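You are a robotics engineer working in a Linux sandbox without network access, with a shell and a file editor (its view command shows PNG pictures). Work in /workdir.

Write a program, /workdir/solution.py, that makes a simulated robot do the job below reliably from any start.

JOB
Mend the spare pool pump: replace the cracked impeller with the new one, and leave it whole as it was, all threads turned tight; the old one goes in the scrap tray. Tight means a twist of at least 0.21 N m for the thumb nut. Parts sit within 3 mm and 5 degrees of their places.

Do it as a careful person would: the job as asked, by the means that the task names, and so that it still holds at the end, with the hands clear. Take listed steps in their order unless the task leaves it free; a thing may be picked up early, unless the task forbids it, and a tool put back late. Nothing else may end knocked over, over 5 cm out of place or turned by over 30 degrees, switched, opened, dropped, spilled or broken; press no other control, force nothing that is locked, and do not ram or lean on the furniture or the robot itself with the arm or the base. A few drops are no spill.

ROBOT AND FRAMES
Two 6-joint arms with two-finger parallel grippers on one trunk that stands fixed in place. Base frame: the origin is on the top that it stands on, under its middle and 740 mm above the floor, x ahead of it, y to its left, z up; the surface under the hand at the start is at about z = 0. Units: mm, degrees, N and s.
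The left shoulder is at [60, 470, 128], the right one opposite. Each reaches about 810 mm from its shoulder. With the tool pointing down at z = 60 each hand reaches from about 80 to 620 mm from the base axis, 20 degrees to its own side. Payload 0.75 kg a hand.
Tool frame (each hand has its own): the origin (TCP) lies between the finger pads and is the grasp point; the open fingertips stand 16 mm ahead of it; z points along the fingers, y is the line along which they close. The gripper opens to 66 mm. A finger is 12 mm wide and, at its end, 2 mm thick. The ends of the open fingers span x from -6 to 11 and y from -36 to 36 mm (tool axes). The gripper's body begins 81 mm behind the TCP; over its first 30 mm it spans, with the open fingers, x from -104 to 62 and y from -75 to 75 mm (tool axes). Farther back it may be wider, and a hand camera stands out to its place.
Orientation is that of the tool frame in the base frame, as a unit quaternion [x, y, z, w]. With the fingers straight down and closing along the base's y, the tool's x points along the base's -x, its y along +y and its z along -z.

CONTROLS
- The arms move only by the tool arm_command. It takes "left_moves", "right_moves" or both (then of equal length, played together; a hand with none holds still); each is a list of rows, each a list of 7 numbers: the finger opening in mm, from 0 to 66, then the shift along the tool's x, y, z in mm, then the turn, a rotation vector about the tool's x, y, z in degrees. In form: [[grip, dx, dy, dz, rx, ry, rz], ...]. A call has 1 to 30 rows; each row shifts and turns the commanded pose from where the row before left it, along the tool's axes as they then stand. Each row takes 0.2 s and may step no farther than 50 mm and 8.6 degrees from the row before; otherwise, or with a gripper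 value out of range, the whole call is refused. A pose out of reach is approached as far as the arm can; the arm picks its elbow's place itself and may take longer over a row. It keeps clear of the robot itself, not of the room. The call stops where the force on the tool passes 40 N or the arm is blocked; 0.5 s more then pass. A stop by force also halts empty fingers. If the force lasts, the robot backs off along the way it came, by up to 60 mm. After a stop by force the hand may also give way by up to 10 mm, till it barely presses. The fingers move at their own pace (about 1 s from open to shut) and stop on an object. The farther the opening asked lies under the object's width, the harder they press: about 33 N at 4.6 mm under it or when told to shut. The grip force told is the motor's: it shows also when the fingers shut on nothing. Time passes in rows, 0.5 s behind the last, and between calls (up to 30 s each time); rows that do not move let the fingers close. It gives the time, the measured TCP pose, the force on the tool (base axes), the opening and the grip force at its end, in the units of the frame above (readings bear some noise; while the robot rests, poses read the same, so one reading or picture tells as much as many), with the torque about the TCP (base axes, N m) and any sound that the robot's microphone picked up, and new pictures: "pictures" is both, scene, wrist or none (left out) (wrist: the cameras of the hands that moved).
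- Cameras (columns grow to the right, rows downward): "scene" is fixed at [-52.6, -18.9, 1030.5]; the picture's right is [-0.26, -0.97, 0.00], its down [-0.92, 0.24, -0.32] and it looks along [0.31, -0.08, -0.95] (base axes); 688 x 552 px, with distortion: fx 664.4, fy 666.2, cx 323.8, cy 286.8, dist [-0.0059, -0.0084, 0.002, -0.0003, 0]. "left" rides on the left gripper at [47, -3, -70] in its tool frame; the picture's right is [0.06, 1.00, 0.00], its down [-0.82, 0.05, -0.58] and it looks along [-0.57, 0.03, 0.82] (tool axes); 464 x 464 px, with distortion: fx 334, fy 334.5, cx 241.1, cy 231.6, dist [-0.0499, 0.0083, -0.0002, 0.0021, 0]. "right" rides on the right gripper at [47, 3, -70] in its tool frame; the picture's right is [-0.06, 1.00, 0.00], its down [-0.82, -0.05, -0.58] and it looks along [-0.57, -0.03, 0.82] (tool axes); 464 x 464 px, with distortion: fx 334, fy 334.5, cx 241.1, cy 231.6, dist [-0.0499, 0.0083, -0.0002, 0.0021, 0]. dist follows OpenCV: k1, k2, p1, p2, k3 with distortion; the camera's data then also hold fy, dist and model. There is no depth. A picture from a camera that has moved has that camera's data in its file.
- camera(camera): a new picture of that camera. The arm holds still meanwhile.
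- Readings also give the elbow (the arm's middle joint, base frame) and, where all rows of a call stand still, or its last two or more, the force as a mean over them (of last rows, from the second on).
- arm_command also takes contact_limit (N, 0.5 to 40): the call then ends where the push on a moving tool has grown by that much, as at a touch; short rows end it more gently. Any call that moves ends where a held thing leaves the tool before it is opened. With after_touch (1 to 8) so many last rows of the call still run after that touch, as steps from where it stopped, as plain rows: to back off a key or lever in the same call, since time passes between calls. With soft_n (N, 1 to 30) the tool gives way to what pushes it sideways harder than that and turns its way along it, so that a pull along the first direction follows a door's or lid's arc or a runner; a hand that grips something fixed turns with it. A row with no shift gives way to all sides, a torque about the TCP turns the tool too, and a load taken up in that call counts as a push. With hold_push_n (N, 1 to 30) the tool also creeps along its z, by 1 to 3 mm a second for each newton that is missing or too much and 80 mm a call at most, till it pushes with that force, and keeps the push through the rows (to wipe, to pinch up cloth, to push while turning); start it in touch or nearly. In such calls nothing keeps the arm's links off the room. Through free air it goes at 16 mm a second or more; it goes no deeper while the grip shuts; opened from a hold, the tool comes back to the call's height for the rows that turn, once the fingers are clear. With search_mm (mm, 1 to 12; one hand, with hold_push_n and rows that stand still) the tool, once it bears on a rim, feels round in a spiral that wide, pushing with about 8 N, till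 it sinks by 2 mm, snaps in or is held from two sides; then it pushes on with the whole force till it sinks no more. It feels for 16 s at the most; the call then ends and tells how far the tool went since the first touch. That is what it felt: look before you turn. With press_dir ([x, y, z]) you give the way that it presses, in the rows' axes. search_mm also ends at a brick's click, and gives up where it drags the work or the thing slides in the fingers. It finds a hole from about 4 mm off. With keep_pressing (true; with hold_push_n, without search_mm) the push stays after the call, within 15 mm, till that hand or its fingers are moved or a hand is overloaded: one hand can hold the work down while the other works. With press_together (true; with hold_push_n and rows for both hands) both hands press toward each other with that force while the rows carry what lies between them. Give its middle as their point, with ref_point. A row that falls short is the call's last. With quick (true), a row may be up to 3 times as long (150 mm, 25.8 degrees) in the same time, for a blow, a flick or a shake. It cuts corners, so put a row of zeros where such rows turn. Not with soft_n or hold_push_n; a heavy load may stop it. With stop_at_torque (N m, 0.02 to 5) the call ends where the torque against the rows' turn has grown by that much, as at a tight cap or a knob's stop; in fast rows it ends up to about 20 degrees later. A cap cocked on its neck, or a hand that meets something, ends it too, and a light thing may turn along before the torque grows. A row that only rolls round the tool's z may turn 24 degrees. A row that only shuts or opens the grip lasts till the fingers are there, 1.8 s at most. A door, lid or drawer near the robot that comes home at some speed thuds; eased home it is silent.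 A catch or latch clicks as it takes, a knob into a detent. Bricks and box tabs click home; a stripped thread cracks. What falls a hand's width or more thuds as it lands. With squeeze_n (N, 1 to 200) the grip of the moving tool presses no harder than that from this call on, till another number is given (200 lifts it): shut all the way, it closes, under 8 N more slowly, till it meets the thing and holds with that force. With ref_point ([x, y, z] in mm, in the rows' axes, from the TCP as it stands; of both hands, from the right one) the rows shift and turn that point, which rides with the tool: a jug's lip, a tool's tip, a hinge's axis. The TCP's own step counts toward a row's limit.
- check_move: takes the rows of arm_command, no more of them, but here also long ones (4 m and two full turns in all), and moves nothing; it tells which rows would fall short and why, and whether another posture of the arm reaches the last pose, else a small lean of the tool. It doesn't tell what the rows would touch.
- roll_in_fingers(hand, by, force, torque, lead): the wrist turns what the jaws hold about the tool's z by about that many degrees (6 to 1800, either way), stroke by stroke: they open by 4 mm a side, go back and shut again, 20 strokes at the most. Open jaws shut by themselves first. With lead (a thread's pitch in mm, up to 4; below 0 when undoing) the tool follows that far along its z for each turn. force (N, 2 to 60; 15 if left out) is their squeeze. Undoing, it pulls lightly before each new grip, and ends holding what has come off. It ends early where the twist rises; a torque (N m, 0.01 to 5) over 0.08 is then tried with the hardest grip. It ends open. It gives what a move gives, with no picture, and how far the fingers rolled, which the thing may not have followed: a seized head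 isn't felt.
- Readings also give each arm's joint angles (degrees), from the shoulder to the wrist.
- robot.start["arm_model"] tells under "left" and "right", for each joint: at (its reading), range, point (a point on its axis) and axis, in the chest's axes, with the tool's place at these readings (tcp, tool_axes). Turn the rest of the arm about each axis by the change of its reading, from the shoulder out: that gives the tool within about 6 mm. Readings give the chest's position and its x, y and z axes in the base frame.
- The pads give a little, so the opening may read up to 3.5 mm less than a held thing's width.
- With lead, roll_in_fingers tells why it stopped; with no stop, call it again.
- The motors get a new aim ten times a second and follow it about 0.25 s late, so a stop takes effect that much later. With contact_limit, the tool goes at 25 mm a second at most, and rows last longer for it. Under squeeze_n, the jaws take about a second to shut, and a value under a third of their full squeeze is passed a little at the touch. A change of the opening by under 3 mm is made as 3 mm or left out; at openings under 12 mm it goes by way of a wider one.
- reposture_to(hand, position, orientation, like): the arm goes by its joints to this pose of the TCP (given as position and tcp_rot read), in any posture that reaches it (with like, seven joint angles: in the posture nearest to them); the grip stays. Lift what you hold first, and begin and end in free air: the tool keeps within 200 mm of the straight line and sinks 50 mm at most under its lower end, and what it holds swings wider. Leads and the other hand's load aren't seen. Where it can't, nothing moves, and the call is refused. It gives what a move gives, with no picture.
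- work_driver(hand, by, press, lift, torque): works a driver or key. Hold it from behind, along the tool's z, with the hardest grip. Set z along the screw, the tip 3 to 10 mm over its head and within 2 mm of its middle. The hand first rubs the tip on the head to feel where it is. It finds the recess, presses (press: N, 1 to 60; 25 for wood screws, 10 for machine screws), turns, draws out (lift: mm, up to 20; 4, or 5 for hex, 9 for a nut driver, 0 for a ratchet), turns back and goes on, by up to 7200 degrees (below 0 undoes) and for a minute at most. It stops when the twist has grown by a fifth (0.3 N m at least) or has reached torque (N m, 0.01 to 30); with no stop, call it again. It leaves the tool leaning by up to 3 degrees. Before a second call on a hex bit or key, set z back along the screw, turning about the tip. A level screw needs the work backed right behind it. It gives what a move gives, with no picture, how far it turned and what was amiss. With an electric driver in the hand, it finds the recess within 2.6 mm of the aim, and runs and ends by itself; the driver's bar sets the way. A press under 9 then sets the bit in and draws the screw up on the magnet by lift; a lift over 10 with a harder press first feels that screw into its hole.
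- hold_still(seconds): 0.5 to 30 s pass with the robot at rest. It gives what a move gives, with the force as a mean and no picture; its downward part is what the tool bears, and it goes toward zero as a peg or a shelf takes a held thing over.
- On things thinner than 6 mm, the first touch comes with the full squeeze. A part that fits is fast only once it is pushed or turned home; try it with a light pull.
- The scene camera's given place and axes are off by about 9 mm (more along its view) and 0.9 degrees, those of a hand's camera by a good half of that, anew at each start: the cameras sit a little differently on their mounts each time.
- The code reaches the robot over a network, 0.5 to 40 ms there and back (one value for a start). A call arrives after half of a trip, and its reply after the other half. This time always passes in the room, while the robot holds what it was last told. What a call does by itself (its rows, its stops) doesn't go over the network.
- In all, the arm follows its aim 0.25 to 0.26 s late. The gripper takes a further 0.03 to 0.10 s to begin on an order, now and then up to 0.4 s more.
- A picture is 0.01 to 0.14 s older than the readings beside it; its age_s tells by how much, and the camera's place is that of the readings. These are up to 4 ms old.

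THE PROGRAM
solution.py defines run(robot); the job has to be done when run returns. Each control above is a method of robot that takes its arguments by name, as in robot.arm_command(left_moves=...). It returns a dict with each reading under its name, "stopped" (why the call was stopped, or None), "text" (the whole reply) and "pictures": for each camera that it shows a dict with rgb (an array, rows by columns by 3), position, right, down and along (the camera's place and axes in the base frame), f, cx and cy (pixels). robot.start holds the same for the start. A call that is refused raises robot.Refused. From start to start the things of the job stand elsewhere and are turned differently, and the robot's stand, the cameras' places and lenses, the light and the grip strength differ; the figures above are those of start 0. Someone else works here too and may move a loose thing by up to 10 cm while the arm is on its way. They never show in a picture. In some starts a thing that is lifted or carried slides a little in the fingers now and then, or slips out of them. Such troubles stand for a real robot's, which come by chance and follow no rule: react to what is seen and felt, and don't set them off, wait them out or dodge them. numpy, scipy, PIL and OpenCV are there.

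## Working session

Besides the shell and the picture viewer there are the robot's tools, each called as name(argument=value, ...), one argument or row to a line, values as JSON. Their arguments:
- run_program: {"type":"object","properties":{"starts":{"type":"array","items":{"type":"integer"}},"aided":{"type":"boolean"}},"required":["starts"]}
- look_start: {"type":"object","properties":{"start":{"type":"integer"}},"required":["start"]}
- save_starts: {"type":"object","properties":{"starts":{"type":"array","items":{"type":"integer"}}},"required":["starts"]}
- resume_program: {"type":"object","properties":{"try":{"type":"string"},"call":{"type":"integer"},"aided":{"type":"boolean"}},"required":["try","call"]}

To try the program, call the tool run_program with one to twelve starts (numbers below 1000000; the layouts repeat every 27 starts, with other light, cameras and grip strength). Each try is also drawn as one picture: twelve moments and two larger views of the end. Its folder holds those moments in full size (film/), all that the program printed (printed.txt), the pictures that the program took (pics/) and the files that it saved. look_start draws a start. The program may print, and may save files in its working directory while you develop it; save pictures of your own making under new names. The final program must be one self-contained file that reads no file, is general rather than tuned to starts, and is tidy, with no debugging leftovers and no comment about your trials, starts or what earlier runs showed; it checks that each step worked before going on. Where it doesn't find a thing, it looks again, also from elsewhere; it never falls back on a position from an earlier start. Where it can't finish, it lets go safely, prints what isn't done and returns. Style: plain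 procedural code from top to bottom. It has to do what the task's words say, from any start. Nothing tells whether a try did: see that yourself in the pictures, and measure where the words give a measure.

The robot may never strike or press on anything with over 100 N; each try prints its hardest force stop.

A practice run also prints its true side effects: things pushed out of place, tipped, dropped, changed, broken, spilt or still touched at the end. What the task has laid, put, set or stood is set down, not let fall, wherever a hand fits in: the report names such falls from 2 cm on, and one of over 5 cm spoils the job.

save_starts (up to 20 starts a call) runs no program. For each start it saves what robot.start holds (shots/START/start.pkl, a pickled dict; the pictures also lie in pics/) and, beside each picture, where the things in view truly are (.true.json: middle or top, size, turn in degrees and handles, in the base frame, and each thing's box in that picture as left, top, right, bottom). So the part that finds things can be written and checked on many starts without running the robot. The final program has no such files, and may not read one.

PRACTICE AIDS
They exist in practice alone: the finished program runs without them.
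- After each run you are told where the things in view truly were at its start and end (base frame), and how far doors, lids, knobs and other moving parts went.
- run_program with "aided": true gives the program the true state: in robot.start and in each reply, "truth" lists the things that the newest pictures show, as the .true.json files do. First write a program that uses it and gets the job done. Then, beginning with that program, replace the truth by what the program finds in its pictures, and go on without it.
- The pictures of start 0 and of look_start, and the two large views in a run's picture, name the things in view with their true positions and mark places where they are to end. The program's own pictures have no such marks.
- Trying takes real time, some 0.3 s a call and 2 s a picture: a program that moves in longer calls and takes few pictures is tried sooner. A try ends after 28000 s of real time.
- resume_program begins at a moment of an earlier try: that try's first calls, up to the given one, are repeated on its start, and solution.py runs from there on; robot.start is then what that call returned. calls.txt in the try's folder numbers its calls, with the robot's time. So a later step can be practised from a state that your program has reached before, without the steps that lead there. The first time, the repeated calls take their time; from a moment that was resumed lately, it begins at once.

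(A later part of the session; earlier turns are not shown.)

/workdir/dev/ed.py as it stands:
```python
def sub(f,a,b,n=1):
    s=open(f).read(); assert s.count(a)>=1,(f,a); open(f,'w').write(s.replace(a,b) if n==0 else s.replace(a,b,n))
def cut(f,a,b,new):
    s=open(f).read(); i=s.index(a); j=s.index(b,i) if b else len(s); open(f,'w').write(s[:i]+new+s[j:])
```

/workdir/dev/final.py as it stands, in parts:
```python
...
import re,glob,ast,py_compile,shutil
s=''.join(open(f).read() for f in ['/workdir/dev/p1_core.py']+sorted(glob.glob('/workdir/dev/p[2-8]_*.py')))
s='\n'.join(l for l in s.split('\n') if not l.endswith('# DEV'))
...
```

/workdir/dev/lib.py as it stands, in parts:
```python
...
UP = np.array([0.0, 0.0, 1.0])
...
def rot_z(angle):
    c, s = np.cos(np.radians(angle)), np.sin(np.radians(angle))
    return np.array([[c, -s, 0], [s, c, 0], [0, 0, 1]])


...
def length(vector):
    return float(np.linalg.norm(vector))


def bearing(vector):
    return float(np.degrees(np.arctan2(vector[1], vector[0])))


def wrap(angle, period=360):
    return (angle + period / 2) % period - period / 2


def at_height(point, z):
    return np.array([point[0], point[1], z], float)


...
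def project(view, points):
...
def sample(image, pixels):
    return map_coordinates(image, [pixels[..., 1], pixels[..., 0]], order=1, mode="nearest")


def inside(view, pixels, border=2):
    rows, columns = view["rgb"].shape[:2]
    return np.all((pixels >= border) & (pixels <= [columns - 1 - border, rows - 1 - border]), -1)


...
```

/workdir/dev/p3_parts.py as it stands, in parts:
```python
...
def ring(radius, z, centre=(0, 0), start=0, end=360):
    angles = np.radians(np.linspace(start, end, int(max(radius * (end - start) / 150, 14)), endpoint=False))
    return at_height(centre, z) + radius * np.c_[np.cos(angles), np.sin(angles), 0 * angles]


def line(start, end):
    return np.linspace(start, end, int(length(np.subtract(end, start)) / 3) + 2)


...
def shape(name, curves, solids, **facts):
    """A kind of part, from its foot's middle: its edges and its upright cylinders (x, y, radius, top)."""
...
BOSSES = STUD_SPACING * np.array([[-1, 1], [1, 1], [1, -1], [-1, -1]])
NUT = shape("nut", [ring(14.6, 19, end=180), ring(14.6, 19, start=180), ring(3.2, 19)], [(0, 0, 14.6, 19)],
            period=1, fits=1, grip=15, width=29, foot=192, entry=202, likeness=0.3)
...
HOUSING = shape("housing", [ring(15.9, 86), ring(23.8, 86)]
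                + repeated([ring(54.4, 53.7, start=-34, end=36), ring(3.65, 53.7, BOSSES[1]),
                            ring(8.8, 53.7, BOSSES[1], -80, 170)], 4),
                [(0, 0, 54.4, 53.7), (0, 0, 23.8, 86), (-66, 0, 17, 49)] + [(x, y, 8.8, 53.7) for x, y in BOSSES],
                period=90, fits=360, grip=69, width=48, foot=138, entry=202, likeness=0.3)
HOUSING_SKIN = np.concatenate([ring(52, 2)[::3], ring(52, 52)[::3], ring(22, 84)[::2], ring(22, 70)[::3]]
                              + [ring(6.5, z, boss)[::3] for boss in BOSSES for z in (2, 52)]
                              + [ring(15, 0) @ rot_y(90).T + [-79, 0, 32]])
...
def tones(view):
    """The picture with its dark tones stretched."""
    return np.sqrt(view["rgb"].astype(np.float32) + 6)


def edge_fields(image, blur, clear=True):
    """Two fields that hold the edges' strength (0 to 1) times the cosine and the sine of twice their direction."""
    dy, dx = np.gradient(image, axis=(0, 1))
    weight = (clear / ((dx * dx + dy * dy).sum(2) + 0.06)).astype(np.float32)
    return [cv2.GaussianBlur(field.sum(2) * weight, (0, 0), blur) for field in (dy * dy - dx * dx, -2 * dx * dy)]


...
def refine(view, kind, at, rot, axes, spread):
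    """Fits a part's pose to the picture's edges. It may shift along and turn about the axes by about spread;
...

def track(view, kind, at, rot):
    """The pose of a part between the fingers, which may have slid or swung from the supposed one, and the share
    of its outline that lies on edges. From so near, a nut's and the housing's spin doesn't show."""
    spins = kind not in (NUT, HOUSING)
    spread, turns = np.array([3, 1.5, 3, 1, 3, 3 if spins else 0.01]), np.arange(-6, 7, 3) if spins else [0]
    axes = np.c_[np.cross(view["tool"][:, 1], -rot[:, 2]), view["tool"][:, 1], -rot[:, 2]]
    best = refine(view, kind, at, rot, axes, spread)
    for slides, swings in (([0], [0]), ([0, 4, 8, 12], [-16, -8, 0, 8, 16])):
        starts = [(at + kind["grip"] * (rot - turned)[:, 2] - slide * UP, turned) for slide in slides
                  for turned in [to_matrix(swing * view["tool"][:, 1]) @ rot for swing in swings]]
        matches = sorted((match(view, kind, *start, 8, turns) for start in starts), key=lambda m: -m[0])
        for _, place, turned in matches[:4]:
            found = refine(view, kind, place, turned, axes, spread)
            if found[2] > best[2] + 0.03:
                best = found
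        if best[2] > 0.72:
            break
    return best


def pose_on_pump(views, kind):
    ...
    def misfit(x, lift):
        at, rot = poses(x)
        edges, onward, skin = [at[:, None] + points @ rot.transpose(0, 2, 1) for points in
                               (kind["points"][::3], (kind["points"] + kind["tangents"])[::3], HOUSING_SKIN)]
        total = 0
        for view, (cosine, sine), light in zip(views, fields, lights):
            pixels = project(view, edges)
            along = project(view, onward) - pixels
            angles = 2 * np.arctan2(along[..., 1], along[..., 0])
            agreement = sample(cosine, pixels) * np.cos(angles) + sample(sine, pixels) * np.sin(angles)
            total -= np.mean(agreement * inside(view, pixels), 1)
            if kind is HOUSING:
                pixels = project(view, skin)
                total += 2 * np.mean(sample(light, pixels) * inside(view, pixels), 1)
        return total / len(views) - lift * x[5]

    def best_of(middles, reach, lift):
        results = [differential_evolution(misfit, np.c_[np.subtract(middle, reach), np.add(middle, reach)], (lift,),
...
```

```bash
cd /workdir/dev; cat > /tmp/e1.py <<'EOF'
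import sys; sys.path.insert(0,'/workdir/dev')
from ed import sub,cut
cut('p3_parts.py','def track(view, kind, at, rot):','    axes = np.c_[np.cross(view["tool"]','''def agreement(view, fields, points, tangents):
    """How well a picture's edge fields run along the tangents at these points."""
    pixels = project(view, points)
    along = project(view, points + tangents) - pixels
    angles = 2 * np.arctan2(along[..., 1], along[..., 0])
    shares = sample(fields[0], pixels) * np.cos(angles) + sample(fields[1], pixels) * np.sin(angles)
    return shares * inside(view, pixels)


def spun_to_bosses(view, at, rot):
    """The housing's rotation, spun till the tops and sides of its bosses lie on the picture's edges."""
    fields = edge_fields(cv2.GaussianBlur(tones(view), (0, 0), 1.0), 2.0)

    def merit(turned):
        camera, curves = ((view["at"] - at) @ turned)[:2], []
        for boss in BOSSES:
            outward, half = bearing(boss), np.degrees(np.arccos(8.8 / max(length(camera - boss), 8.8)))
            curves += [ring(3.65, 53.7, boss), ring(8.8, 53.7, boss, outward - 125, outward + 125)]
            sides = [at_height(boss, 0) + 8.8 * rot_z(angle)[:, 0]
                     for angle in bearing(camera - boss) + np.array([-half, half]) if abs(wrap(angle - outward)) < 125]
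            curves += [line(side + 14 * UP, side + 52 * UP) for side in sides]
        bosses = shape("bosses", curves, HOUSING["solids"])
        return agreement(view, fields, at + bosses["points"] @ turned.T, bosses["tangents"] @ turned.T).sum()

    best = max((rot @ rot_z(turn) for turn in np.arange(-20, 20.1, 0.5)), key=merit)
    return best if merit(best) > merit(rot) + 2.5 else rot


def track(view, kind, at, rot):
    """The pose of a part between the fingers, which may have slid, swung or spun from the supposed one, and the
    share of its outline that lies on edges."""
    spins = kind not in (NUT, HOUSING)
    spread, turns = np.array([3, 1.5, 3, 1, 3, 3 if spins else 0.01]), np.arange(-6, 7, 3) if spins else [0]
''')
sub('p3_parts.py','''(([0], [0]), ([0, 4, 8, 12], [-16, -8, 0, 8, 16])):''','''(([0], [0]), (np.arange(0, kind["height"] - kind["grip"] + 10, 4), [-16, -8, 0, 8, 16])):''')
sub('p3_parts.py','''        if best[2] > 0.72:
            break
    return best
''','''        if kind is HOUSING:
            best = refine(view, kind, best[0], spun_to_bosses(view, *best[:2]), axes, spread)
        if best[2] > 0.72:
            break
    return best
''')
cut('p3_parts.py','        edges, onward, skin = [at[:, None]','            if kind is HOUSING:\n                pixels = project(view, skin)','''        edges, tangents, skin = [points @ rot.transpose(0, 2, 1)
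                                 for points in (kind["points"][::3], kind["tangents"][::3], HOUSING_SKIN)]
        total = 0
        for view, field, light in zip(views, fields, lights):
            total -= agreement(view, field, at[:, None] + edges, tangents).mean(1)
''')
sub('p3_parts.py','pixels = project(view, skin)','pixels = project(view, at[:, None] + skin)')
EOF
python3 /tmp/e1.py; sed -n 160,215p p5_handle.py; sed -n 222,245p p5_handle.py;  sed -n 305,352p p5_handle.py; grep -n "agreement" p5_handle.py; grep -n -A8 "^def travel" p4_plan.py
```

```text
    note("closed", name, opening(hand), lag(hand), NOW[hand + "_grip_force"])  # DEV
    if not holds(hand, name):
        lose(name, "isn't in the grip")
    PARTS[name]["hold"], ARM[hand]["held"] = hold, name


def pick(robot, hand, name, to_seat=False):
    """Takes a part from the table, or off the pump, and lifts it clear."""
    part, kind = PARTS[name], PARTS[name]["kind"]
    cost, hold = best_hold(hand, name, to_seat)
    note("PICK", hand, name, cost)  # DEV
    if cost > 60:
        raise Trouble("the %s hand can't get at the %s" % (hand, name))
    come_round(robot, hand, name, hold)
    close_on(robot, hand, name, hold)
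    clear = kind["entry"] + 2 if part["where"] == "pump" else part["at"][2] + 6
    for pull in range(4):
        if held_pose(hand, name)[0][2] < clear and holds(hand, name):
            rise(robot, hand, clear + 6 - held_pose(hand, name)[0][2] if pull == 0 else 6, 4)
            note("lifted", opening(hand), lag(hand), NOW[hand + "_ft_force"])  # DEV
    if holds(hand, name) and held_pose(hand, name)[0][2] < clear:
        raise Trouble("the %s doesn't come away" % name)
    part["where"] = "hand"
    check_hold(robot, hand, name)


def check_hold(robot, hand, name):
    """Measures how the part sits in the fingers."""
    part, kind = PARTS[name], PARTS[name]["kind"]
    view = look(robot, hand, "held")
    if not holds(hand, name):
        raise Trouble("the %s has slipped out" % name)
    at, rot, quality = track(view, kind, *held_pose(hand, name))
    hold = view["tool"].T @ (at - view["tcp"]), view["tool"].T @ rot
    note("hold", name, "q", quality, hold[0] + kind["grip"] * hold[1][:, 2], "d", hold[0] - part["hold"][0], to_vector(hold[1] @ part["hold"][1].T), "at", at, bearing(rot[:, 0]), dev_truth(name, at))  # DEV
    if quality > 0.45:
        part["hold"] = hold


def lower(robot, hand, depth, press=3.5):
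    """Goes down by depth in short stages, or until the hand has stalled and is held back by press."""
    count = max(int(np.ceil(depth / 3.5)), 1)
    for _ in range(count):
        before = true_pose(hand)[0][2]
        shift_by(robot, hand, -UP * depth / count, 2)
        note("  lower", true_pose(hand)[0], lag(hand), NOW[hand + "_ft_force"])  # DEV
        if NOW["stopped"] or (lag(hand)[2] > press and before - true_pose(hand)[0][2] < 1.5):
            break


def relax(robot, hand, keep=0.5):
    """Takes the push off what the hand rests on."""
    point, rot = planned_pose(hand)
    glide(robot, hand, at_height(point, true_pose(hand)[0][2] - keep), rot, 3)


    set_grip(robot, hand, kind["width"] + 15)
    rise(robot, hand, kind["height"] - kind["grip"] + 22)


def set_down(robot, hand, name, at, rot):
    """Stands the held part at a pose on the table, and looks that it stands there."""
    part, kind = PARTS[name], PARTS[name]["kind"]
    travel(robot, hand, *tool_for(at + 40 * UP, rot, part["hold"]), clear_height(kind))
    check_hold(robot, hand, name)
    glide(robot, hand, *tool_for(at + 37 * UP, rot, part["hold"]), 5)
    settle(robot, hand, *tool_for(at + 37 * UP, rot, part["hold"]), 2.5, 2)
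    lower(robot, hand, 27, 7.5)
    if held_pose(hand, name)[0][2] - at[2] < 17:
        lower(robot, hand, 27)
    if not holds(hand, name) or held_pose(hand, name)[0][2] - at[2] > 7:
        JOB.setdefault("blocked", []).append((*at[:2], 20, 40))
        raise Trouble("the %s doesn't come down on its place" % name)
    relax(robot, hand)
    let_go(robot, hand, name, "table")
    if not sight(look(robot, hand, "parked"), name, 12):
        lose(name, "doesn't stand where it was put")


def park(robot, hand, name, taker=None):
# ---------------------------------------------------------------- fitting parts to the pump

PROBES = [np.zeros(3)] + [radius * rot_z(angle)[:, 0] for radius, count in ((1.2, 6), (2.4, 10))
                          for angle in np.arange(count) * 360 / count]


def feel_in(robot, hand, name, at, rot, start, goal):
    """Lowers the held part over a pose from the height start until its foot is under the height goal; where it
    lands on something, tries round about."""
    part, kind = PARTS[name], PARTS[name]["kind"]
    for i, probe in enumerate(PROBES[:7] if kind is HOUSING else PROBES):
        spin = rot_z((0, 1, -1)[i % 3] * 70 / kind["radius"] * (kind is not NUT))
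        point, tool = tool_for(at_height(at + probe, start), spin @ rot, part["hold"])
        glide(robot, hand, point, tool, 4)
        settle(robot, hand, point, tool, 0.5, 4)
        lower(robot, hand, start - goal + 7, 7 if kind is IMPELLER else 4.5)
        foot = held_pose(hand, name)[0][2]
        note("probe", name, i, "foot", foot, lag(hand), dev_truth(name, at))  # DEV
        if not holds(hand, name):
            break
        if foot < goal:
            return
        start = min(foot + 3.5, start)
        glide(robot, hand, *tool_for(at_height(at + probe, start), spin @ rot, part["hold"]), 3)
        if i % 4 == 3:
            check_hold(robot, hand, name)
    raise Trouble("the %s doesn't go in" % name)


def fit(robot, hand, name):
    """Brings the held impeller, diffuser or housing to its seat, and looks that it sits there."""
    part, kind = PARTS[name], PARTS[name]["kind"]
    at, rot = turned_to(hand, *part["seat"], part["hold"], period=kind["fits"])
    travel(robot, hand, *tool_for(at_height(at, kind["entry"] + 13), rot, part["hold"]), clear_height(kind))
    check_hold(robot, hand, name)
    feel_in(robot, hand, name, at, rot, kind["entry"] + 4, at[2] + 2)
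    relax(robot, hand)
    let_go(robot, hand, name, "pump")


def sits(robot, hand, name):
    """Looks from just above whether a part is in its seat."""
    part, kind = PARTS[name], PARTS[name]["kind"]
    seen = sight(look(robot, hand, "fitted"), name, 4)
    off, turn = part["at"] - part["seat"][0], bearing(part["rot"][:, 0]) - bearing(part["seat"][1][:, 0])
    note("FITTED", name, seen, off, wrap(turn, kind["fits"]), np.degrees(part["rot"][:2, 2]))  # DEV
    return seen and length(off[:2]) < 2.5 and off[2] < 1.6 and abs(wrap(turn, kind["fits"])) < 4
268:    at, rot, agreement = pose_on_pump([view for view in views if view], part["kind"])
269:    note("askew?", name, agreement, at, np.degrees(np.arccos(rot[2, 2])), at - part["seat"][0], dev_truth(name, at))  # DEV
271:    if seated or agreement < (0.18 if part["kind"] is HOUSING else 0.28):
103:def travel(robot, hand, point, rot, clear=CLEAR_HEIGHT):
104-    """Goes straight up to the clear height, across, and straight down to the pose."""
105-    up, down = ascent(hand, *planned_pose(hand), clear), ascent(hand, point, rot, clear)[::-1] + [(point, rot)]
106-    up, down = [joints_for(hand, *pose) for pose in up], [joints_for(hand, *pose) for pose in down]
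107-    if play(robot, hand, up + joint_path(hand, (up or [ARM[hand]["q"]])[-1], down[0]) + down[1:])["stopped"]:
108-        raise Trouble("the %s hand was stopped on its way" % hand)
109-
110-
111-def go_home(robot, hand):
```

```bash
cd /workdir/dev; ls; ls bak; wc -l p*.py; cat p5_handle.py
```

```text
an1.py
an10.py
an11.py
an12.py
an13.py
an14.py
an15.py
an16.py
an17.py
an2.py
an3.py
an4.py
an5.py
an6.py
an7.py
an8.py
an9.py
bak
base0.py
base1.py
build.sh
drop.sh
ed.py
final.py
kin.py
lib.py
mont.py
nt.sh
old
p0_dev.py
p1_core.py
p2_calib.py
p3_parts.py
p4_plan.py
p5_handle.py
p6_nuts.py
p7_job.py
res.sh
t1.py
t10.py
t11.py
t12.py
t13.py
t14.py
t15.py
t16.py
t17.py
t18.py
t2.py
t3.py
t4.py
t5.py
t6.py
t7.py
t8.py
t9.py
tools.py
tune.py
vm.py
final_a.py
final_b.py
p0_dev.py
p1_core.py
p2_calib.py
p3_parts.py
p4_plan.py
p5_handle.py
p6_nuts.py
p7_job.py
pre_tidy
solution_028.py
   59 p0_dev.py
  269 p1_core.py
  255 p2_calib.py
  265 p3_parts.py
  205 p4_plan.py
  351 p5_handle.py
  166 p6_nuts.py
  167 p7_job.py
 1737 total


# ---------------------------------------------------------------- finding parts

SURVEY = [(190, 40), (340, 150), (200, 270), (330, 430)]


def add_part(name, kind, where, at=(0, 0, 0), yaw=0.0):
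    PARTS[name] = {"kind": kind, "where": where, "at": np.array(at, float), "rot": rot_z(yaw)}
    if where == "pump":
        PARTS[name]["seat"] = PARTS[name]["at"], PARTS[name]["rot"]


def sight(view, name, within, around=None):
    """Looks for a standing part near its last known place, or round another, and for a part on the pump all
    along its guides; takes the pose, if it is there."""
    part, kind = PARTS[name], PARTS[name]["kind"]
    at, rot = part["at"] if around is None else at_height(around, 0), rot_z(bearing(part["rot"][:, 0]))
    taken = [one["at"] for one in PARTS.values() if one is not part and one["kind"] is kind and one["where"] == "table"]
    if kind is NUT and around is not None:
        spots = [at_height(spot, 0) for spot in on_level(view, red_patches(view, 16), 16)]
        spots = [spot for spot in spots
                 if on_map("free", spot[None])[0] > 0 and all(length(spot - place) > 20 for place in taken)]
        if not spots:
            return False
        at, within = min(spots, key=lambda spot: length(spot - part["at"])), 8
    count, places = max(int(kind["period"] / 3.7), 1), [at]
    if part["where"] == "pump":
        places, within = [at_height(part["seat"][0], z) for z in np.arange(kind["foot"], kind["entry"] + 4, 3)], 4
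    turns = wrap(np.arange(count) * kind["period"] / count, kind["period"])
    score, at, rot = max((match(view, kind, place, rot, within, turns, taken) for place in places), key=lambda m: m[0])
    lean = 0.01 if kind is NUT or around is not None else 0.5
    spread = np.array([2, 2, 1.5, lean, lean, 0.01 if kind is NUT else 3])
    at, rot, quality = refine(view, kind, at, rot, np.eye(3), spread)
    note("sight", name, "score", score, "q", quality, at, bearing(rot[:, 0]), np.degrees(rot[:2, 2]), "moved", at - part["at"], dev_truth(name, at))  # DEV
    if score < kind["likeness"] or quality < 0.5 or (kind is NUT and not is_red(view, at, rot)):
        return False
    part["at"], part["rot"] = at, rot
    return True


def is_red(view, at, rot):
    points = at + ring(9, 19) @ rot.T
    return np.median(sample(redness(view), project(view, points))) > 0.3


def turn_to_pipe(views, part):
    """Spins the housing's supposed pose by quarter turns, so that its pipe lies where the views are darkest."""
    shades = np.full((len(views), 4), 0.4)
    for row, view in zip(shades, views):
        green = view["rgb"][..., 1].astype(np.float32)
        for quarter in range(4):
            points = np.array([(-x, y, 40) for x in (68, 74) for y in (-6, 0, 6)]) @ rot_z(90 * quarter).T
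            points = part["at"] + points @ part["rot"].T
            pixels = project(view, points)
            if inside(view, pixels).all() and not behind_fingers(view, points).any():
                row[quarter] = sample(green, pixels).mean() / np.percentile(green, 75)
    note("pipe", shades.mean(0))  # DEV
    part["rot"] = part["rot"] @ rot_z(90 * int(shades.mean(0).argmin()))


def look_down(robot, hand, spot):
    """A picture of the table round a spot, which shows beyond the fingers."""
    go_home(robot, other(hand))
    ARM[hand]["grip"] = 66.0
    toward = SHOULDER[hand][:2] - spot[:2]
    travel(robot, hand, *overhead_pose(hand, spot[:2] + toward / length(toward) * min(70, length(toward) - 220), 320))
    return look(robot, hand, "down")


def survey(robot, hand):
    """Maps this hand's side of the table and looks there for the new impeller and the tray."""
    for x, y in SURVEY:
        travel(robot, hand, *overhead_pose(hand, np.array([x, y * SIDE[hand]], float), 320))
        view = look(robot, hand, "survey")
        map_table(view)
        for name, part in PARTS.items():
            if part["where"] == "lost" and sight(view, name, 260, view["at"]):
                part["where"] = "table"


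def nearer_hand(spot):
    return "left" if spot[1] > 0 else "right"


def search(robot, name):
    """Looks for a part from above: round its last known place, then all over the table."""
    part = PARTS[name]
    last, first = part["at"][:2], nearer_hand(part["at"])
    spots = [(first, last + shift) for shift in ([0, 0], [70, 70], [-70, -70], [70, -70], [-70, 70])]
    spots += [(hand, np.array([x, y * SIDE[hand]], float)) for hand in (first, other(first))
              for x, y in ((200, -20), (400, -20), (420, 220), (220, 200), (400, 420))]
    for hand, spot in spots:
        view = look_down(robot, hand, spot)
        if sight(view, name, 260, view["at"]):
            if part["kind"] is HOUSING:
                turn_to_pipe([view], part)
            part["where"] = "table"
            return
    raise Trouble("the %s can't be found" % name)


# ---------------------------------------------------------------- taking and putting down

def lose(name, why):
    PARTS[name]["where"] = "lost"
    raise Trouble("the %s %s" % (name, why))


def holds(hand, name):
    return -3.3 < opening(hand) - PARTS[name]["kind"]["width"] < 3 and ARM[hand]["grip"] == 0


def held_pose(hand, name):
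    point, tool = true_pose(hand)
    at, rot = PARTS[name]["hold"]
    return point + tool @ at, tool @ rot


def over(hand, name, hold):
    """The pose in which the fingertips are clear above a part."""
    part, kind = PARTS[name], PARTS[name]["kind"]
    point, tool = tool_for(part["at"], part["rot"], hold)
    return raised(hand, point, tool, point[2] + kind["height"] - kind["grip"] + 22)


def hover(robot, hand, name, hold):
    """Brings the open fingers above a part's supposed place; tells whether it is there."""
    go_home(robot, other(hand))
    ARM[hand]["grip"] = PARTS[name]["kind"]["width"] + 15.0
    travel(robot, hand, *over(hand, name, hold))
    return sight(look(robot, hand, "hover"), name, 12)


def come_round(robot, hand, name, hold):
    """Brings the open fingers round a part, checking from just above and from there that it is in its place."""
    part, kind = PARTS[name], PARTS[name]["kind"]
    supposed = part["rot"]
    if not hover(robot, hand, name, hold):
        lose(name, "isn't where it was")
    if length(to_vector(supposed.T @ part["rot"])) > 9:
        raise Trouble("the %s has been turned" % name)
    glide(robot, hand, *over(hand, name, hold), 6)
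    settle(robot, hand, *over(hand, name, hold), 1.5, 2)
    if glide(robot, hand, *tool_for(part["at"], part["rot"], hold), 5)["stopped"] or lag(hand)[2] > 8:
        lose(name, "or something else is under the fingertips")
    at, rot, quality = track(look(robot, hand, "around"), kind, part["at"], part["rot"])
    note("around", name, "q", quality, at - part["at"], to_vector(rot @ part["rot"].T))  # DEV
    if quality < 0.5 or length(at - part["at"]) > 7:
        lose(name, "isn't between the fingers")
    part["at"], part["rot"] = at, rot_z(bearing(rot[:, 0]))
    if part["where"] == "pump" and not part.get("measured"):
        part["seat"] = part["at"], part["seat"][1] if kind is DIFFUSER else part["rot"]
    part["measured"] = True
    settle(robot, hand, *tool_for(part["at"], part["rot"], hold), 0.9, 3)


def close_on(robot, hand, name, hold):
    set_grip(robot, hand, 0)
    note("closed", name, opening(hand), lag(hand), NOW[hand + "_grip_force"])  # DEV
    if not holds(hand, name):
        lose(name, "isn't in the grip")
    PARTS[name]["hold"], ARM[hand]["held"] = hold, name


def pick(robot, hand, name, to_seat=False):
    """Takes a part from the table, or off the pump, and lifts it clear."""
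    part, kind = PARTS[name], PARTS[name]["kind"]
    cost, hold = best_hold(hand, name, to_seat)
    note("PICK", hand, name, cost)  # DEV
    if cost > 60:
        raise Trouble("the %s hand can't get at the %s" % (hand, name))
    come_round(robot, hand, name, hold)
    close_on(robot, hand, name, hold)
    clear = kind["entry"] + 2 if part["where"] == "pump" else part["at"][2] + 6
    for pull in range(4):
        if held_pose(hand, name)[0][2] < clear and holds(hand, name):
            rise(robot, hand, clear + 6 - held_pose(hand, name)[0][2] if pull == 0 else 6, 4)
            note("lifted", opening(hand), lag(hand), NOW[hand + "_ft_force"])  # DEV
    if holds(hand, name) and held_pose(hand, name)[0][2] < clear:
        raise Trouble("the %s doesn't come away" % name)
    part["where"] = "hand"
    check_hold(robot, hand, name)


def check_hold(robot, hand, name):
    """Measures how the part sits in the fingers."""
    part, kind = PARTS[name], PARTS[name]["kind"]
    view = look(robot, hand, "held")
    if not holds(hand, name):
        raise Trouble("the %s has slipped out" % name)
    at, rot, quality = track(view, kind, *held_pose(hand, name))
    hold = view["tool"].T @ (at - view["tcp"]), view["tool"].T @ rot
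    note("hold", name, "q", quality, hold[0] + kind["grip"] * hold[1][:, 2], "d", hold[0] - part["hold"][0], to_vector(hold[1] @ part["hold"][1].T), "at", at, bearing(rot[:, 0]), dev_truth(name, at))  # DEV
    if quality > 0.45:
        part["hold"] = hold


def lower(robot, hand, depth, press=3.5):
    """Goes down by depth in short stages, or until the hand has stalled and is held back by press."""
    count = max(int(np.ceil(depth / 3.5)), 1)
    for _ in range(count):
        before = true_pose(hand)[0][2]
        shift_by(robot, hand, -UP * depth / count, 2)
        note("  lower", true_pose(hand)[0], lag(hand), NOW[hand + "_ft_force"])  # DEV
        if NOW["stopped"] or (lag(hand)[2] > press and before - true_pose(hand)[0][2] < 1.5):
            break


def relax(robot, hand, keep=0.5):
    """Takes the push off what the hand rests on."""
    point, rot = planned_pose(hand)
    glide(robot, hand, at_height(point, true_pose(hand)[0][2] - keep), rot, 3)


def let_go(robot, hand, name, where):
    """Opens the fingers and lifts them clear of the part."""
    part, kind = PARTS[name], PARTS[name]["kind"]
    at, rot = held_pose(hand, name)
    part["at"], part["rot"], part["where"] = at, rot_z(bearing(rot[:, 0])), where
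    del ARM[hand]["held"]
    set_grip(robot, hand, kind["width"] + 15)
    rise(robot, hand, kind["height"] - kind["grip"] + 22)


def set_down(robot, hand, name, at, rot):
    """Stands the held part at a pose on the table, and looks that it stands there."""
    part, kind = PARTS[name], PARTS[name]["kind"]
    travel(robot, hand, *tool_for(at + 40 * UP, rot, part["hold"]), clear_height(kind))
    check_hold(robot, hand, name)
    glide(robot, hand, *tool_for(at + 37 * UP, rot, part["hold"]), 5)
    settle(robot, hand, *tool_for(at + 37 * UP, rot, part["hold"]), 2.5, 2)
    lower(robot, hand, 27, 7.5)
    if held_pose(hand, name)[0][2] - at[2] < 17:
        lower(robot, hand, 27)
    if not holds(hand, name) or held_pose(hand, name)[0][2] - at[2] > 7:
        JOB.setdefault("blocked", []).append((*at[:2], 20, 40))
        raise Trouble("the %s doesn't come down on its place" % name)
    relax(robot, hand)
    let_go(robot, hand, name, "table")
    if not sight(look(robot, hand, "parked"), name, 12):
        lose(name, "doesn't stand where it was put")


def park(robot, hand, name, taker=None):
    set_down(robot, hand, name, *parking_place(hand, name, taker or hand))


def fetch(robot, hand, name, to_seat=False):
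    """Gets a part from the table into this hand; from an awkward spot, either hand first moves it to a better one."""
    cost = best_hold(hand, name, to_seat)[0]
    if cost > 8:
        easier, mover = min((best_hold(one, name, False)[0], one) for one in SIDE)
        if easier + 4 < cost:
            pick(robot, mover, name)
            park(robot, mover, name, hand)
    pick(robot, hand, name, to_seat)


def lies_askew(robot, name):
    """Looks from all round whether a part that has slipped lies on the pump, off its seat; takes its pose, if so."""
    part, first, views = PARTS[name], nearer_hand(JOB["pump"]), []
    for hand in (first, other(first)):
        go_home(robot, other(hand))
        ARM[hand]["grip"] = 66.0
        views += [look_from(robot, hand, at_height(JOB["pump"], 200), tilt, turn, 280, OVER_ALL)
                  for tilt, turn in ((10, 150), (5, 80), (15, 0), (5, -80))]
    at, rot, agreement = pose_on_pump([view for view in views if view], part["kind"])
    note("askew?", name, agreement, at, np.degrees(np.arccos(rot[2, 2])), at - part["seat"][0], dev_truth(name, at))  # DEV
    seated = length((at - part["seat"][0]) * [1, 1, 0.5]) < 3.5 and rot[2, 2] > np.cos(np.radians(3))
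    if seated or agreement < (0.18 if part["kind"] is HOUSING else 0.28):
        return False
    part["at"], part["rot"] = at, rot
    return True


def unhook(robot, name):
    """Takes a part that lies askew on the pump, coming in along its axis, and stands it on the table."""
    part, kind, best = PARTS[name], PARTS[name]["kind"], (np.inf, None, None)
    back, most = 36 * part["rot"][:, 2], 60 if kind is HOUSING else 30
    for tilt, hand, heading in product(sorted(range(-most, most + 1, 10), key=abs), SIDE, range(0, 360, 10)):
        hold, cost = hold_for(kind, heading, tilt), abs(tilt) / 8
        point, tool = tool_for(part["at"], part["rot"], hold)
        if cost < best[0] and tool[2, 2] < -0.6 and reaches(hand, point + back, tool, 2):
            best = min(best, (cost + awkwardness(hand, name, point, tool), hand, hold), key=lambda choice: choice[0])
    cost, hand, hold = best
    if cost > 60:
        raise Trouble("no hand can get at the " + name)
    point, tool = tool_for(part["at"], part["rot"], hold)
    note("UNHOOK", hand, cost, "tilt", np.degrees(np.arcsin(hold[1][0, 2])), "lean", np.degrees(np.arccos(-tool[2, 2])), joints_for(hand, point, tool))  # DEV
    go_home(robot, other(hand))
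    travel(robot, hand, point + back, tool, OVER_ALL)
    settle(robot, hand, point + back, tool, 1.5, 2)
    if glide(robot, hand, point, tool, 5)["stopped"] or length(lag(hand)) > 8:
        lose(name, "or something else is under the fingertips")
    settle(robot, hand, point, tool, 1.5, 2)
    look(robot, hand, "around")  # DEV
    close_on(robot, hand, name, hold)
    rise(robot, hand, OVER_ALL - point[2], 5)
    part["where"] = "hand"
    check_hold(robot, hand, name)
    park(robot, hand, name, nearer_hand(JOB["pump"]))


# ---------------------------------------------------------------- fitting parts to the pump

PROBES = [np.zeros(3)] + [radius * rot_z(angle)[:, 0] for radius, count in ((1.2, 6), (2.4, 10))
                          for angle in np.arange(count) * 360 / count]


def feel_in(robot, hand, name, at, rot, start, goal):
    """Lowers the held part over a pose from the height start until its foot is under the height goal; where it
    lands on something, tries round about."""
    part, kind = PARTS[name], PARTS[name]["kind"]
    for i, probe in enumerate(PROBES[:7] if kind is HOUSING else PROBES):
        spin = rot_z((0, 1, -1)[i % 3] * 70 / kind["radius"] * (kind is not NUT))
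        point, tool = tool_for(at_height(at + probe, start), spin @ rot, part["hold"])
        glide(robot, hand, point, tool, 4)
        settle(robot, hand, point, tool, 0.5, 4)
        lower(robot, hand, start - goal + 7, 7 if kind is IMPELLER else 4.5)
        foot = held_pose(hand, name)[0][2]
        note("probe", name, i, "foot", foot, lag(hand), dev_truth(name, at))  # DEV
        if not holds(hand, name):
            break
        if foot < goal:
            return
        start = min(foot + 3.5, start)
        glide(robot, hand, *tool_for(at_height(at + probe, start), spin @ rot, part["hold"]), 3)
        if i % 4 == 3:
            check_hold(robot, hand, name)
    raise Trouble("the %s doesn't go in" % name)


def fit(robot, hand, name):
    """Brings the held impeller, diffuser or housing to its seat, and looks that it sits there."""
    part, kind = PARTS[name], PARTS[name]["kind"]
    at, rot = turned_to(hand, *part["seat"], part["hold"], period=kind["fits"])
    travel(robot, hand, *tool_for(at_height(at, kind["entry"] + 13), rot, part["hold"]), clear_height(kind))
    check_hold(robot, hand, name)
    feel_in(robot, hand, name, at, rot, kind["entry"] + 4, at[2] + 2)
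    relax(robot, hand)
    let_go(robot, hand, name, "pump")


def sits(robot, hand, name):
    """Looks from just above whether a part is in its seat."""
    part, kind = PARTS[name], PARTS[name]["kind"]
    seen = sight(look(robot, hand, "fitted"), name, 4)
    off, turn = part["at"] - part["seat"][0], bearing(part["rot"][:, 0]) - bearing(part["seat"][1][:, 0])
    note("FITTED", name, seen, off, wrap(turn, kind["fits"]), np.degrees(part["rot"][:2, 2]))  # DEV
    return seen and length(off[:2]) < 2.5 and off[2] < 1.6 and abs(wrap(turn, kind["fits"])) < 4
```

```bash
cd /workdir/dev; cat p3_parts.py
```

```text
# ---------------------------------------------------------------- the parts and how they are seen

def ring(radius, z, centre=(0, 0), start=0, end=360):
    angles = np.radians(np.linspace(start, end, int(max(radius * (end - start) / 150, 14)), endpoint=False))
    return at_height(centre, z) + radius * np.c_[np.cos(angles), np.sin(angles), 0 * angles]


def line(start, end):
    return np.linspace(start, end, int(length(np.subtract(end, start)) / 3) + 2)


def vane_edge(side):
    radii = np.linspace(15, 37.5, 13)
    angles = np.radians(115.7 - 2.57 * (radii - 25) - 0.0016 * (radii - 25) ** 2)
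    middle = np.c_[radii * np.cos(angles), radii * np.sin(angles), np.full(len(radii), 12.2)]
    normal = np.cross(np.gradient(middle, axis=0), UP)
    return middle + 1.5 * side * normal / np.linalg.norm(normal, axis=1, keepdims=True)


def repeated(curves, count):
    return [curve @ rot_z(360 * i / count).T for i in range(count) for curve in curves]


def shape(name, curves, solids, **facts):
    """A kind of part, from its foot's middle: its edges and its upright cylinders (x, y, radius, top)."""
    tangents = np.concatenate([np.gradient(curve, axis=0, edge_order=2) for curve in curves])
    solids = np.array(solids, float)
    return dict(facts, name=name, points=np.concatenate(curves), solids=solids, height=solids[:, 3].max(),
                tangents=tangents / np.linalg.norm(tangents, axis=1, keepdims=True),
                radius=(np.hypot(solids[:, 0], solids[:, 1]) + solids[:, 2]).max())


# period: the turn after which its edges look the same; fits: that after which it fits its seat again;
# grip, width: the height and width of its hold; foot, entry: its foot's height when seated and when it first
# meets its guides; likeness: the agreement from which a match counts.
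BOSSES = STUD_SPACING * np.array([[-1, 1], [1, 1], [1, -1], [-1, -1]])
NUT = shape("nut", [ring(14.6, 19, end=180), ring(14.6, 19, start=180), ring(3.2, 19)], [(0, 0, 14.6, 19)],
            period=1, fits=1, grip=15, width=29, foot=192, entry=202, likeness=0.3)
IMPELLER = shape("impeller", [ring(9.5, 31.3), ring(11.55, 29.2), ring(40.1, 3.1)]
                 + repeated([vane_edge(-1), vane_edge(1)], 6), [(0, 0, 40.1, 3.1), (0, 0, 11.55, 29.2)],
                 period=60, fits=60, grip=24, width=23, foot=142, entry=163, likeness=0.42)
DIFFUSER = shape("diffuser", [ring(14.85, 46.3), ring(19.7, 46.3), ring(46, 25.9)]
                 + repeated([line((25, side, 28.5), (42, side, 28.5)) for side in (-0.9, 0.9)], 12),
                 [(0, 0, 46, 25.9), (0, 0, 19.7, 46.3)],
                 period=30, fits=360, grip=40, width=40, foot=138, entry=160, likeness=0.3)
HOUSING = shape("housing", [ring(15.9, 86), ring(23.8, 86)]
                + repeated([ring(54.4, 53.7, start=-34, end=36), ring(3.65, 53.7, BOSSES[1]),
                            ring(8.8, 53.7, BOSSES[1], -80, 170)], 4),
                [(0, 0, 54.4, 53.7), (0, 0, 23.8, 86), (-66, 0, 17, 49)] + [(x, y, 8.8, 53.7) for x, y in BOSSES],
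                period=90, fits=360, grip=69, width=48, foot=138, entry=202, likeness=0.3)
HOUSING_SKIN = np.concatenate([ring(52, 2)[::3], ring(52, 52)[::3], ring(22, 84)[::2], ring(22, 70)[::3]]
                              + [ring(6.5, z, boss)[::3] for boss in BOSSES for z in (2, 52)]
                              + [ring(15, 0) @ rot_y(90).T + [-79, 0, 32]])
TRAY = shape("tray", repeated([line((half, -52, 30), (half, 52, 30)) for half in (62, 65)], 4), [(0, 0, 86, 30)],
             period=90, grip=30, likeness=0.6)


def tones(view):
    """The picture with its dark tones stretched."""
    return np.sqrt(view["rgb"].astype(np.float32) + 6)


def edge_fields(image, blur, clear=True):
    """Two fields that hold the edges' strength (0 to 1) times the cosine and the sine of twice their direction."""
    dy, dx = np.gradient(image, axis=(0, 1))
    weight = (clear / ((dx * dx + dy * dy).sum(2) + 0.06)).astype(np.float32)
    return [cv2.GaussianBlur(field.sum(2) * weight, (0, 0), blur) for field in (dy * dy - dx * dx, -2 * dx * dy)]


def behind_fingers(view, points):
    """Which points the hand's own fingers hide or touch in the picture."""
    camera = (view["at"] - view["tcp"]) @ view["tool"]
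    ray = (points - view["at"]) @ view["tool"]
    hidden = np.zeros(points.shape[:-1], bool)
    for back in (-1, 2, 6, 11, 17, 24, 32, 41, 50, 60):
        share = (FINGERTIP - back - camera[2]) / np.maximum(ray[..., 2], 1e-3)
        x, y = camera[0] + share * ray[..., 0], np.abs(camera[1] + share * ray[..., 1]) - view["opening"] / 2
        hidden |= (share < 1.05) & (y > -1) & (y < 5 + 0.36 * back) & (x > -3.5 - 0.36 * back) & (x < 11 + 0.4 * back)
    return hidden


def in_sight(view, kind, at, rot):
    """Which of a part's edge points the picture shows."""
    points = at + kind["points"] @ rot.T
    seen = inside(view, project(view, points), 5) & ~behind_fingers(view, points)
    ray = (view["at"] - at) @ rot - kind["points"]
    for x, y, radius, top in kind["solids"]:
        rise = (top - kind["points"][:, 2]) / ray[:, 2]
        nearest = np.sum(([x, y] - kind["points"][:, :2]) * ray[:, :2], 1) / (np.sum(ray[:, :2] ** 2, 1) + 1e-9)
        passing = kind["points"][:, :2] + np.clip(nearest, 0, np.maximum(rise, 0))[:, None] * ray[:, :2] - [x, y]
        seen &= (rise < 1e-4) | (np.linalg.norm(passing, axis=1) > radius - 0.1)
    return seen


def flattened(view, image, at, rot, half, cell):
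    """The image as it lies on a square round a point, with the mask of what the picture shows of it."""
    steps = cell * np.arange(-half, half + 1)
    points = at + steps[None, :, None] * rot[:, 0] + steps[:, None, None] * rot[:, 1]
    pixels = project(view, points).astype(np.float32)
    coarse = points[::4, ::4]
    ahead = (coarse - view["at"]) @ view["rot"][:, 2] > 0.6 * np.linalg.norm(coarse - view["at"], axis=2)
    clear = np.repeat(np.repeat(ahead & ~behind_fingers(view, coarse), 4, 0), 4, 1)[:len(steps), :len(steps)]
    return cv2.remap(image, pixels[..., 0], pixels[..., 1], cv2.INTER_LINEAR), clear & inside(view, pixels)


def match(view, kind, at, rot, within, turns, taken=()):
    """Slides and turns a part's outline in its plane, not onto the taken places; gives the best agreement
    (0 to 1), place and rotation."""
    cell = 1.0 if within < 40 else 1.4
    size, span = int(kind["radius"] / cell) + 3, int(within / cell)
    blur = 0.45 * cell * view["lens"][0, 0] / length(at + rot[:, 2] * kind["height"] - view["at"])
    image = cv2.GaussianBlur(tones(view), (0, 0), max(blur, 0.5))
    scores = np.zeros((len(turns), 2 * span + 1, 2 * span + 1))
    for z in np.unique(kind["points"][:, 2]):
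        flat, clear = flattened(view, image, at + z * rot[:, 2], rot, size + span, cell)
        fields, level = edge_fields(flat, 0.5, clear), kind["points"][:, 2] == z
        for score, turn in zip(scores, turns):
            spots = np.round(kind["points"][level] @ rot_z(turn).T / cell).astype(int) + size
            angles = 2 * (np.arctan2(kind["tangents"][level, 1], kind["tangents"][level, 0]) + np.radians(turn))
            for field, share in zip(fields, (np.cos(angles), np.sin(angles))):
                pattern = np.zeros((2 * size + 1, 2 * size + 1), np.float32)
                np.add.at(pattern, (spots[:, 1], spots[:, 0]), share)
                score += cv2.matchTemplate(field, pattern, cv2.TM_CCORR)
    columns, rows = np.meshgrid(*[cell * np.arange(-span, span + 1)] * 2)
    for x, y, _ in [(place - at) @ rot for place in taken]:
        scores[:, np.hypot(columns - x, rows - y) < 25] = 0
    turn, row, column = np.unravel_index(scores.argmax(), scores.shape)
    return (scores.max() / len(kind["points"]), at + cell * rot @ [column - span, row - span, 0],
            rot @ rot_z(turns[turn]))


def edge_gaps(view, image, kind, at, rot, window):
    """For the edge points in sight: the nearest edge in the picture, the way across it and its strength."""
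    seen = np.flatnonzero(in_sight(view, kind, at, rot))
    points = at + kind["points"][seen] @ rot.T
    pixels = project(view, points)
    along = project(view, points + 0.1 * kind["tangents"][seen] @ rot.T) - pixels
    across = along[:, ::-1] * [1, -1] / np.linalg.norm(along, axis=1, keepdims=True)
    steps = np.arange(-2 * window - 1, 2 * window + 1.01, 0.5)
    probes = pixels[:, None] + steps[:, None] * across[:, None]
    slope = np.linalg.norm([np.gradient(sample(image[..., c], probes), 0.5, axis=1) for c in range(3)], axis=0)
    before, here, after = slope[:, :-2], slope[:, 1:-1], slope[:, 2:]
    merit = np.where((here >= before) & (here > after), np.sqrt(here) * np.exp(-0.5 * (steps[1:-1] / window) ** 2), 0)
    best = np.arange(len(seen)), merit.argmax(1)
    offset = steps[1:-1][best[1]] + 0.25 * (after[best] - before[best]) / np.maximum(
        2 * here[best] - before[best] - after[best], 1e-6)
    strength = np.where(merit[best] > 0, here[best] ** 2 / (here[best] ** 2 + 0.04), 0)
    return seen, pixels + np.clip(offset, steps[0], steps[-1])[:, None] * across, across, strength


def refine(view, kind, at, rot, axes, spread):
    """Fits a part's pose to the picture's edges. It may shift along and turn about the axes by about spread;
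    also gives the share of its outline in sight that lies on edges."""
    image, x = cv2.GaussianBlur(tones(view), (0, 0), 0.8), np.zeros(6)
    pivot = at + kind["grip"] * rot[:, 2]
    per_mm = view["lens"][0, 0] / length(pivot - view["at"])

    def pose(x):
        turned = to_matrix(axes @ x[3:]) @ rot
        return pivot + axes @ x[:3] - kind["grip"] * turned[:, 2], turned

    def gaps(x, seen, edges, across):
        moved, turned = pose(x)
        return np.sum((project(view, moved + kind["points"][seen] @ turned.T) - edges) * across, 1)

    def misses(x, seen, edges, across, strength):
        return np.r_[gaps(x, seen, edges, across) * strength, x / spread]

    for window in (1.2, 1.0, 0.7, 0.5, 0.4):
        found = edge_gaps(view, image, kind, *pose(x), max(window * per_mm, 1.0))
        if len(found[0]) < 12:
            return at, rot, 0.0
        x = least_squares(misses, x, args=found, loss="cauchy", f_scale=max(0.4 * window * per_mm, 0.5),
                          x_scale=np.minimum(spread, 1), max_nfev=8).x
    return *pose(x), float(np.mean((np.abs(gaps(x, *found[:3])) < max(0.35 * per_mm, 0.8)) * found[3]))


def agreement(view, fields, points, tangents):
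    """How well a picture's edge fields run along the tangents at these points."""
    pixels = project(view, points)
    along = project(view, points + tangents) - pixels
    angles = 2 * np.arctan2(along[..., 1], along[..., 0])
    shares = sample(fields[0], pixels) * np.cos(angles) + sample(fields[1], pixels) * np.sin(angles)
    return shares * inside(view, pixels)


def spun_to_bosses(view, at, rot):
    """The housing's rotation, spun till the tops and sides of its bosses lie on the picture's edges."""
    fields = edge_fields(cv2.GaussianBlur(tones(view), (0, 0), 1.0), 2.0)

    def merit(turned):
        camera, curves = ((view["at"] - at) @ turned)[:2], []
        for boss in BOSSES:
            outward, half = bearing(boss), np.degrees(np.arccos(8.8 / max(length(camera - boss), 8.8)))
            curves += [ring(3.65, 53.7, boss), ring(8.8, 53.7, boss, outward - 125, outward + 125)]
            sides = [at_height(boss, 0) + 8.8 * rot_z(angle)[:, 0]
                     for angle in bearing(camera - boss) + np.array([-half, half]) if abs(wrap(angle - outward)) < 125]
            curves += [line(side + 14 * UP, side + 52 * UP) for side in sides]
        bosses = shape("bosses", curves, HOUSING["solids"])
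        return agreement(view, fields, at + bosses["points"] @ turned.T, bosses["tangents"] @ turned.T).sum()

    best = max((rot @ rot_z(turn) for turn in np.arange(-20, 20.1, 0.5)), key=merit)
    return best if merit(best) > merit(rot) + 2.5 else rot


def track(view, kind, at, rot):
    """The pose of a part between the fingers, which may have slid, swung or spun from the supposed one, and the
    share of its outline that lies on edges."""
    spins = kind not in (NUT, HOUSING)
    spread, turns = np.array([3, 1.5, 3, 1, 3, 3 if spins else 0.01]), np.arange(-6, 7, 3) if spins else [0]
    axes = np.c_[np.cross(view["tool"][:, 1], -rot[:, 2]), view["tool"][:, 1], -rot[:, 2]]
    best = refine(view, kind, at, rot, axes, spread)
    for slides, swings in (([0], [0]), (np.arange(0, kind["height"] - kind["grip"] + 10, 4), [-16, -8, 0, 8, 16])):
        starts = [(at + kind["grip"] * (rot - turned)[:, 2] - slide * UP, turned) for slide in slides
                  for turned in [to_matrix(swing * view["tool"][:, 1]) @ rot for swing in swings]]
        matches = sorted((match(view, kind, *start, 8, turns) for start in starts), key=lambda m: -m[0])
        for _, place, turned in matches[:4]:
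            found = refine(view, kind, place, turned, axes, spread)
            if found[2] > best[2] + 0.03:
                best = found
        if kind is HOUSING:
            best = refine(view, kind, best[0], spun_to_bosses(view, *best[:2]), axes, spread)
        if best[2] > 0.72:
            break
    return best


def pose_on_pump(views, kind):
    """The pose of a housing or diffuser that lies anyhow on the pump, leaning outward, and its agreement with the
    views: its edges have to lie on theirs, and the housing's skin on their dark patches."""
    fields = [edge_fields(cv2.GaussianBlur(tones(view), (0, 0), 1.0), 2.0) for view in views]
    lights = [cv2.threshold(brightness(view).astype(np.uint8), 0, 1, cv2.THRESH_OTSU)[1] for view in views]
    lights = [gaussian_filter(light.astype(np.float32), 1.5) for light in lights]

    def poses(x):
        heading, tilt, spin, out, aside, z = x.reshape(6, -1)
        toward = Rotation.from_euler("z", heading[:, None], degrees=True)
        rot = Rotation.from_euler("ZYZ", np.c_[heading, tilt, spin - heading], degrees=True).as_matrix()
        return JOB["pump"] + toward.apply(np.c_[out + 1.6 * tilt, aside, z]) - kind["height"] / 2 * rot[..., 2], rot

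    def misfit(x, lift):
        at, rot = poses(x)
        edges, tangents, skin = [points @ rot.transpose(0, 2, 1)
                                 for points in (kind["points"][::3], kind["tangents"][::3], HOUSING_SKIN)]
        total = 0
        for view, field, light in zip(views, fields, lights):
            total -= agreement(view, field, at[:, None] + edges, tangents).mean(1)
            if kind is HOUSING:
                pixels = project(view, at[:, None] + skin)
                total += 2 * np.mean(sample(light, pixels) * inside(view, pixels), 1)
        return total / len(views) - lift * x[5]

    def best_of(middles, reach, lift):
        results = [differential_evolution(misfit, np.c_[np.subtract(middle, reach), np.add(middle, reach)], (lift,),
                                          maxiter=200, popsize=15, tol=0, atol=0.004, polish=False,
                                          updating="deferred", vectorized=True) for middle in middles]
        return min(results, key=lambda result: result.fun)

    quarters = range(0, 360, 90)
    rough = best_of([(heading + 45, 35, spin, 0, 0, 200) for heading in quarters for spin in quarters],
                    (60, 35, 60, 35, 35, 50), 0.002 * (kind is HOUSING))
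    fine = best_of([rough.x + [0, 0, spin, 0, 0, 0] for spin in quarters], (12, 8, 12, 12, 12, 8), 0)
    at, rot = poses(fine.x)
    return at[0], rot[0], -fine.fun
```

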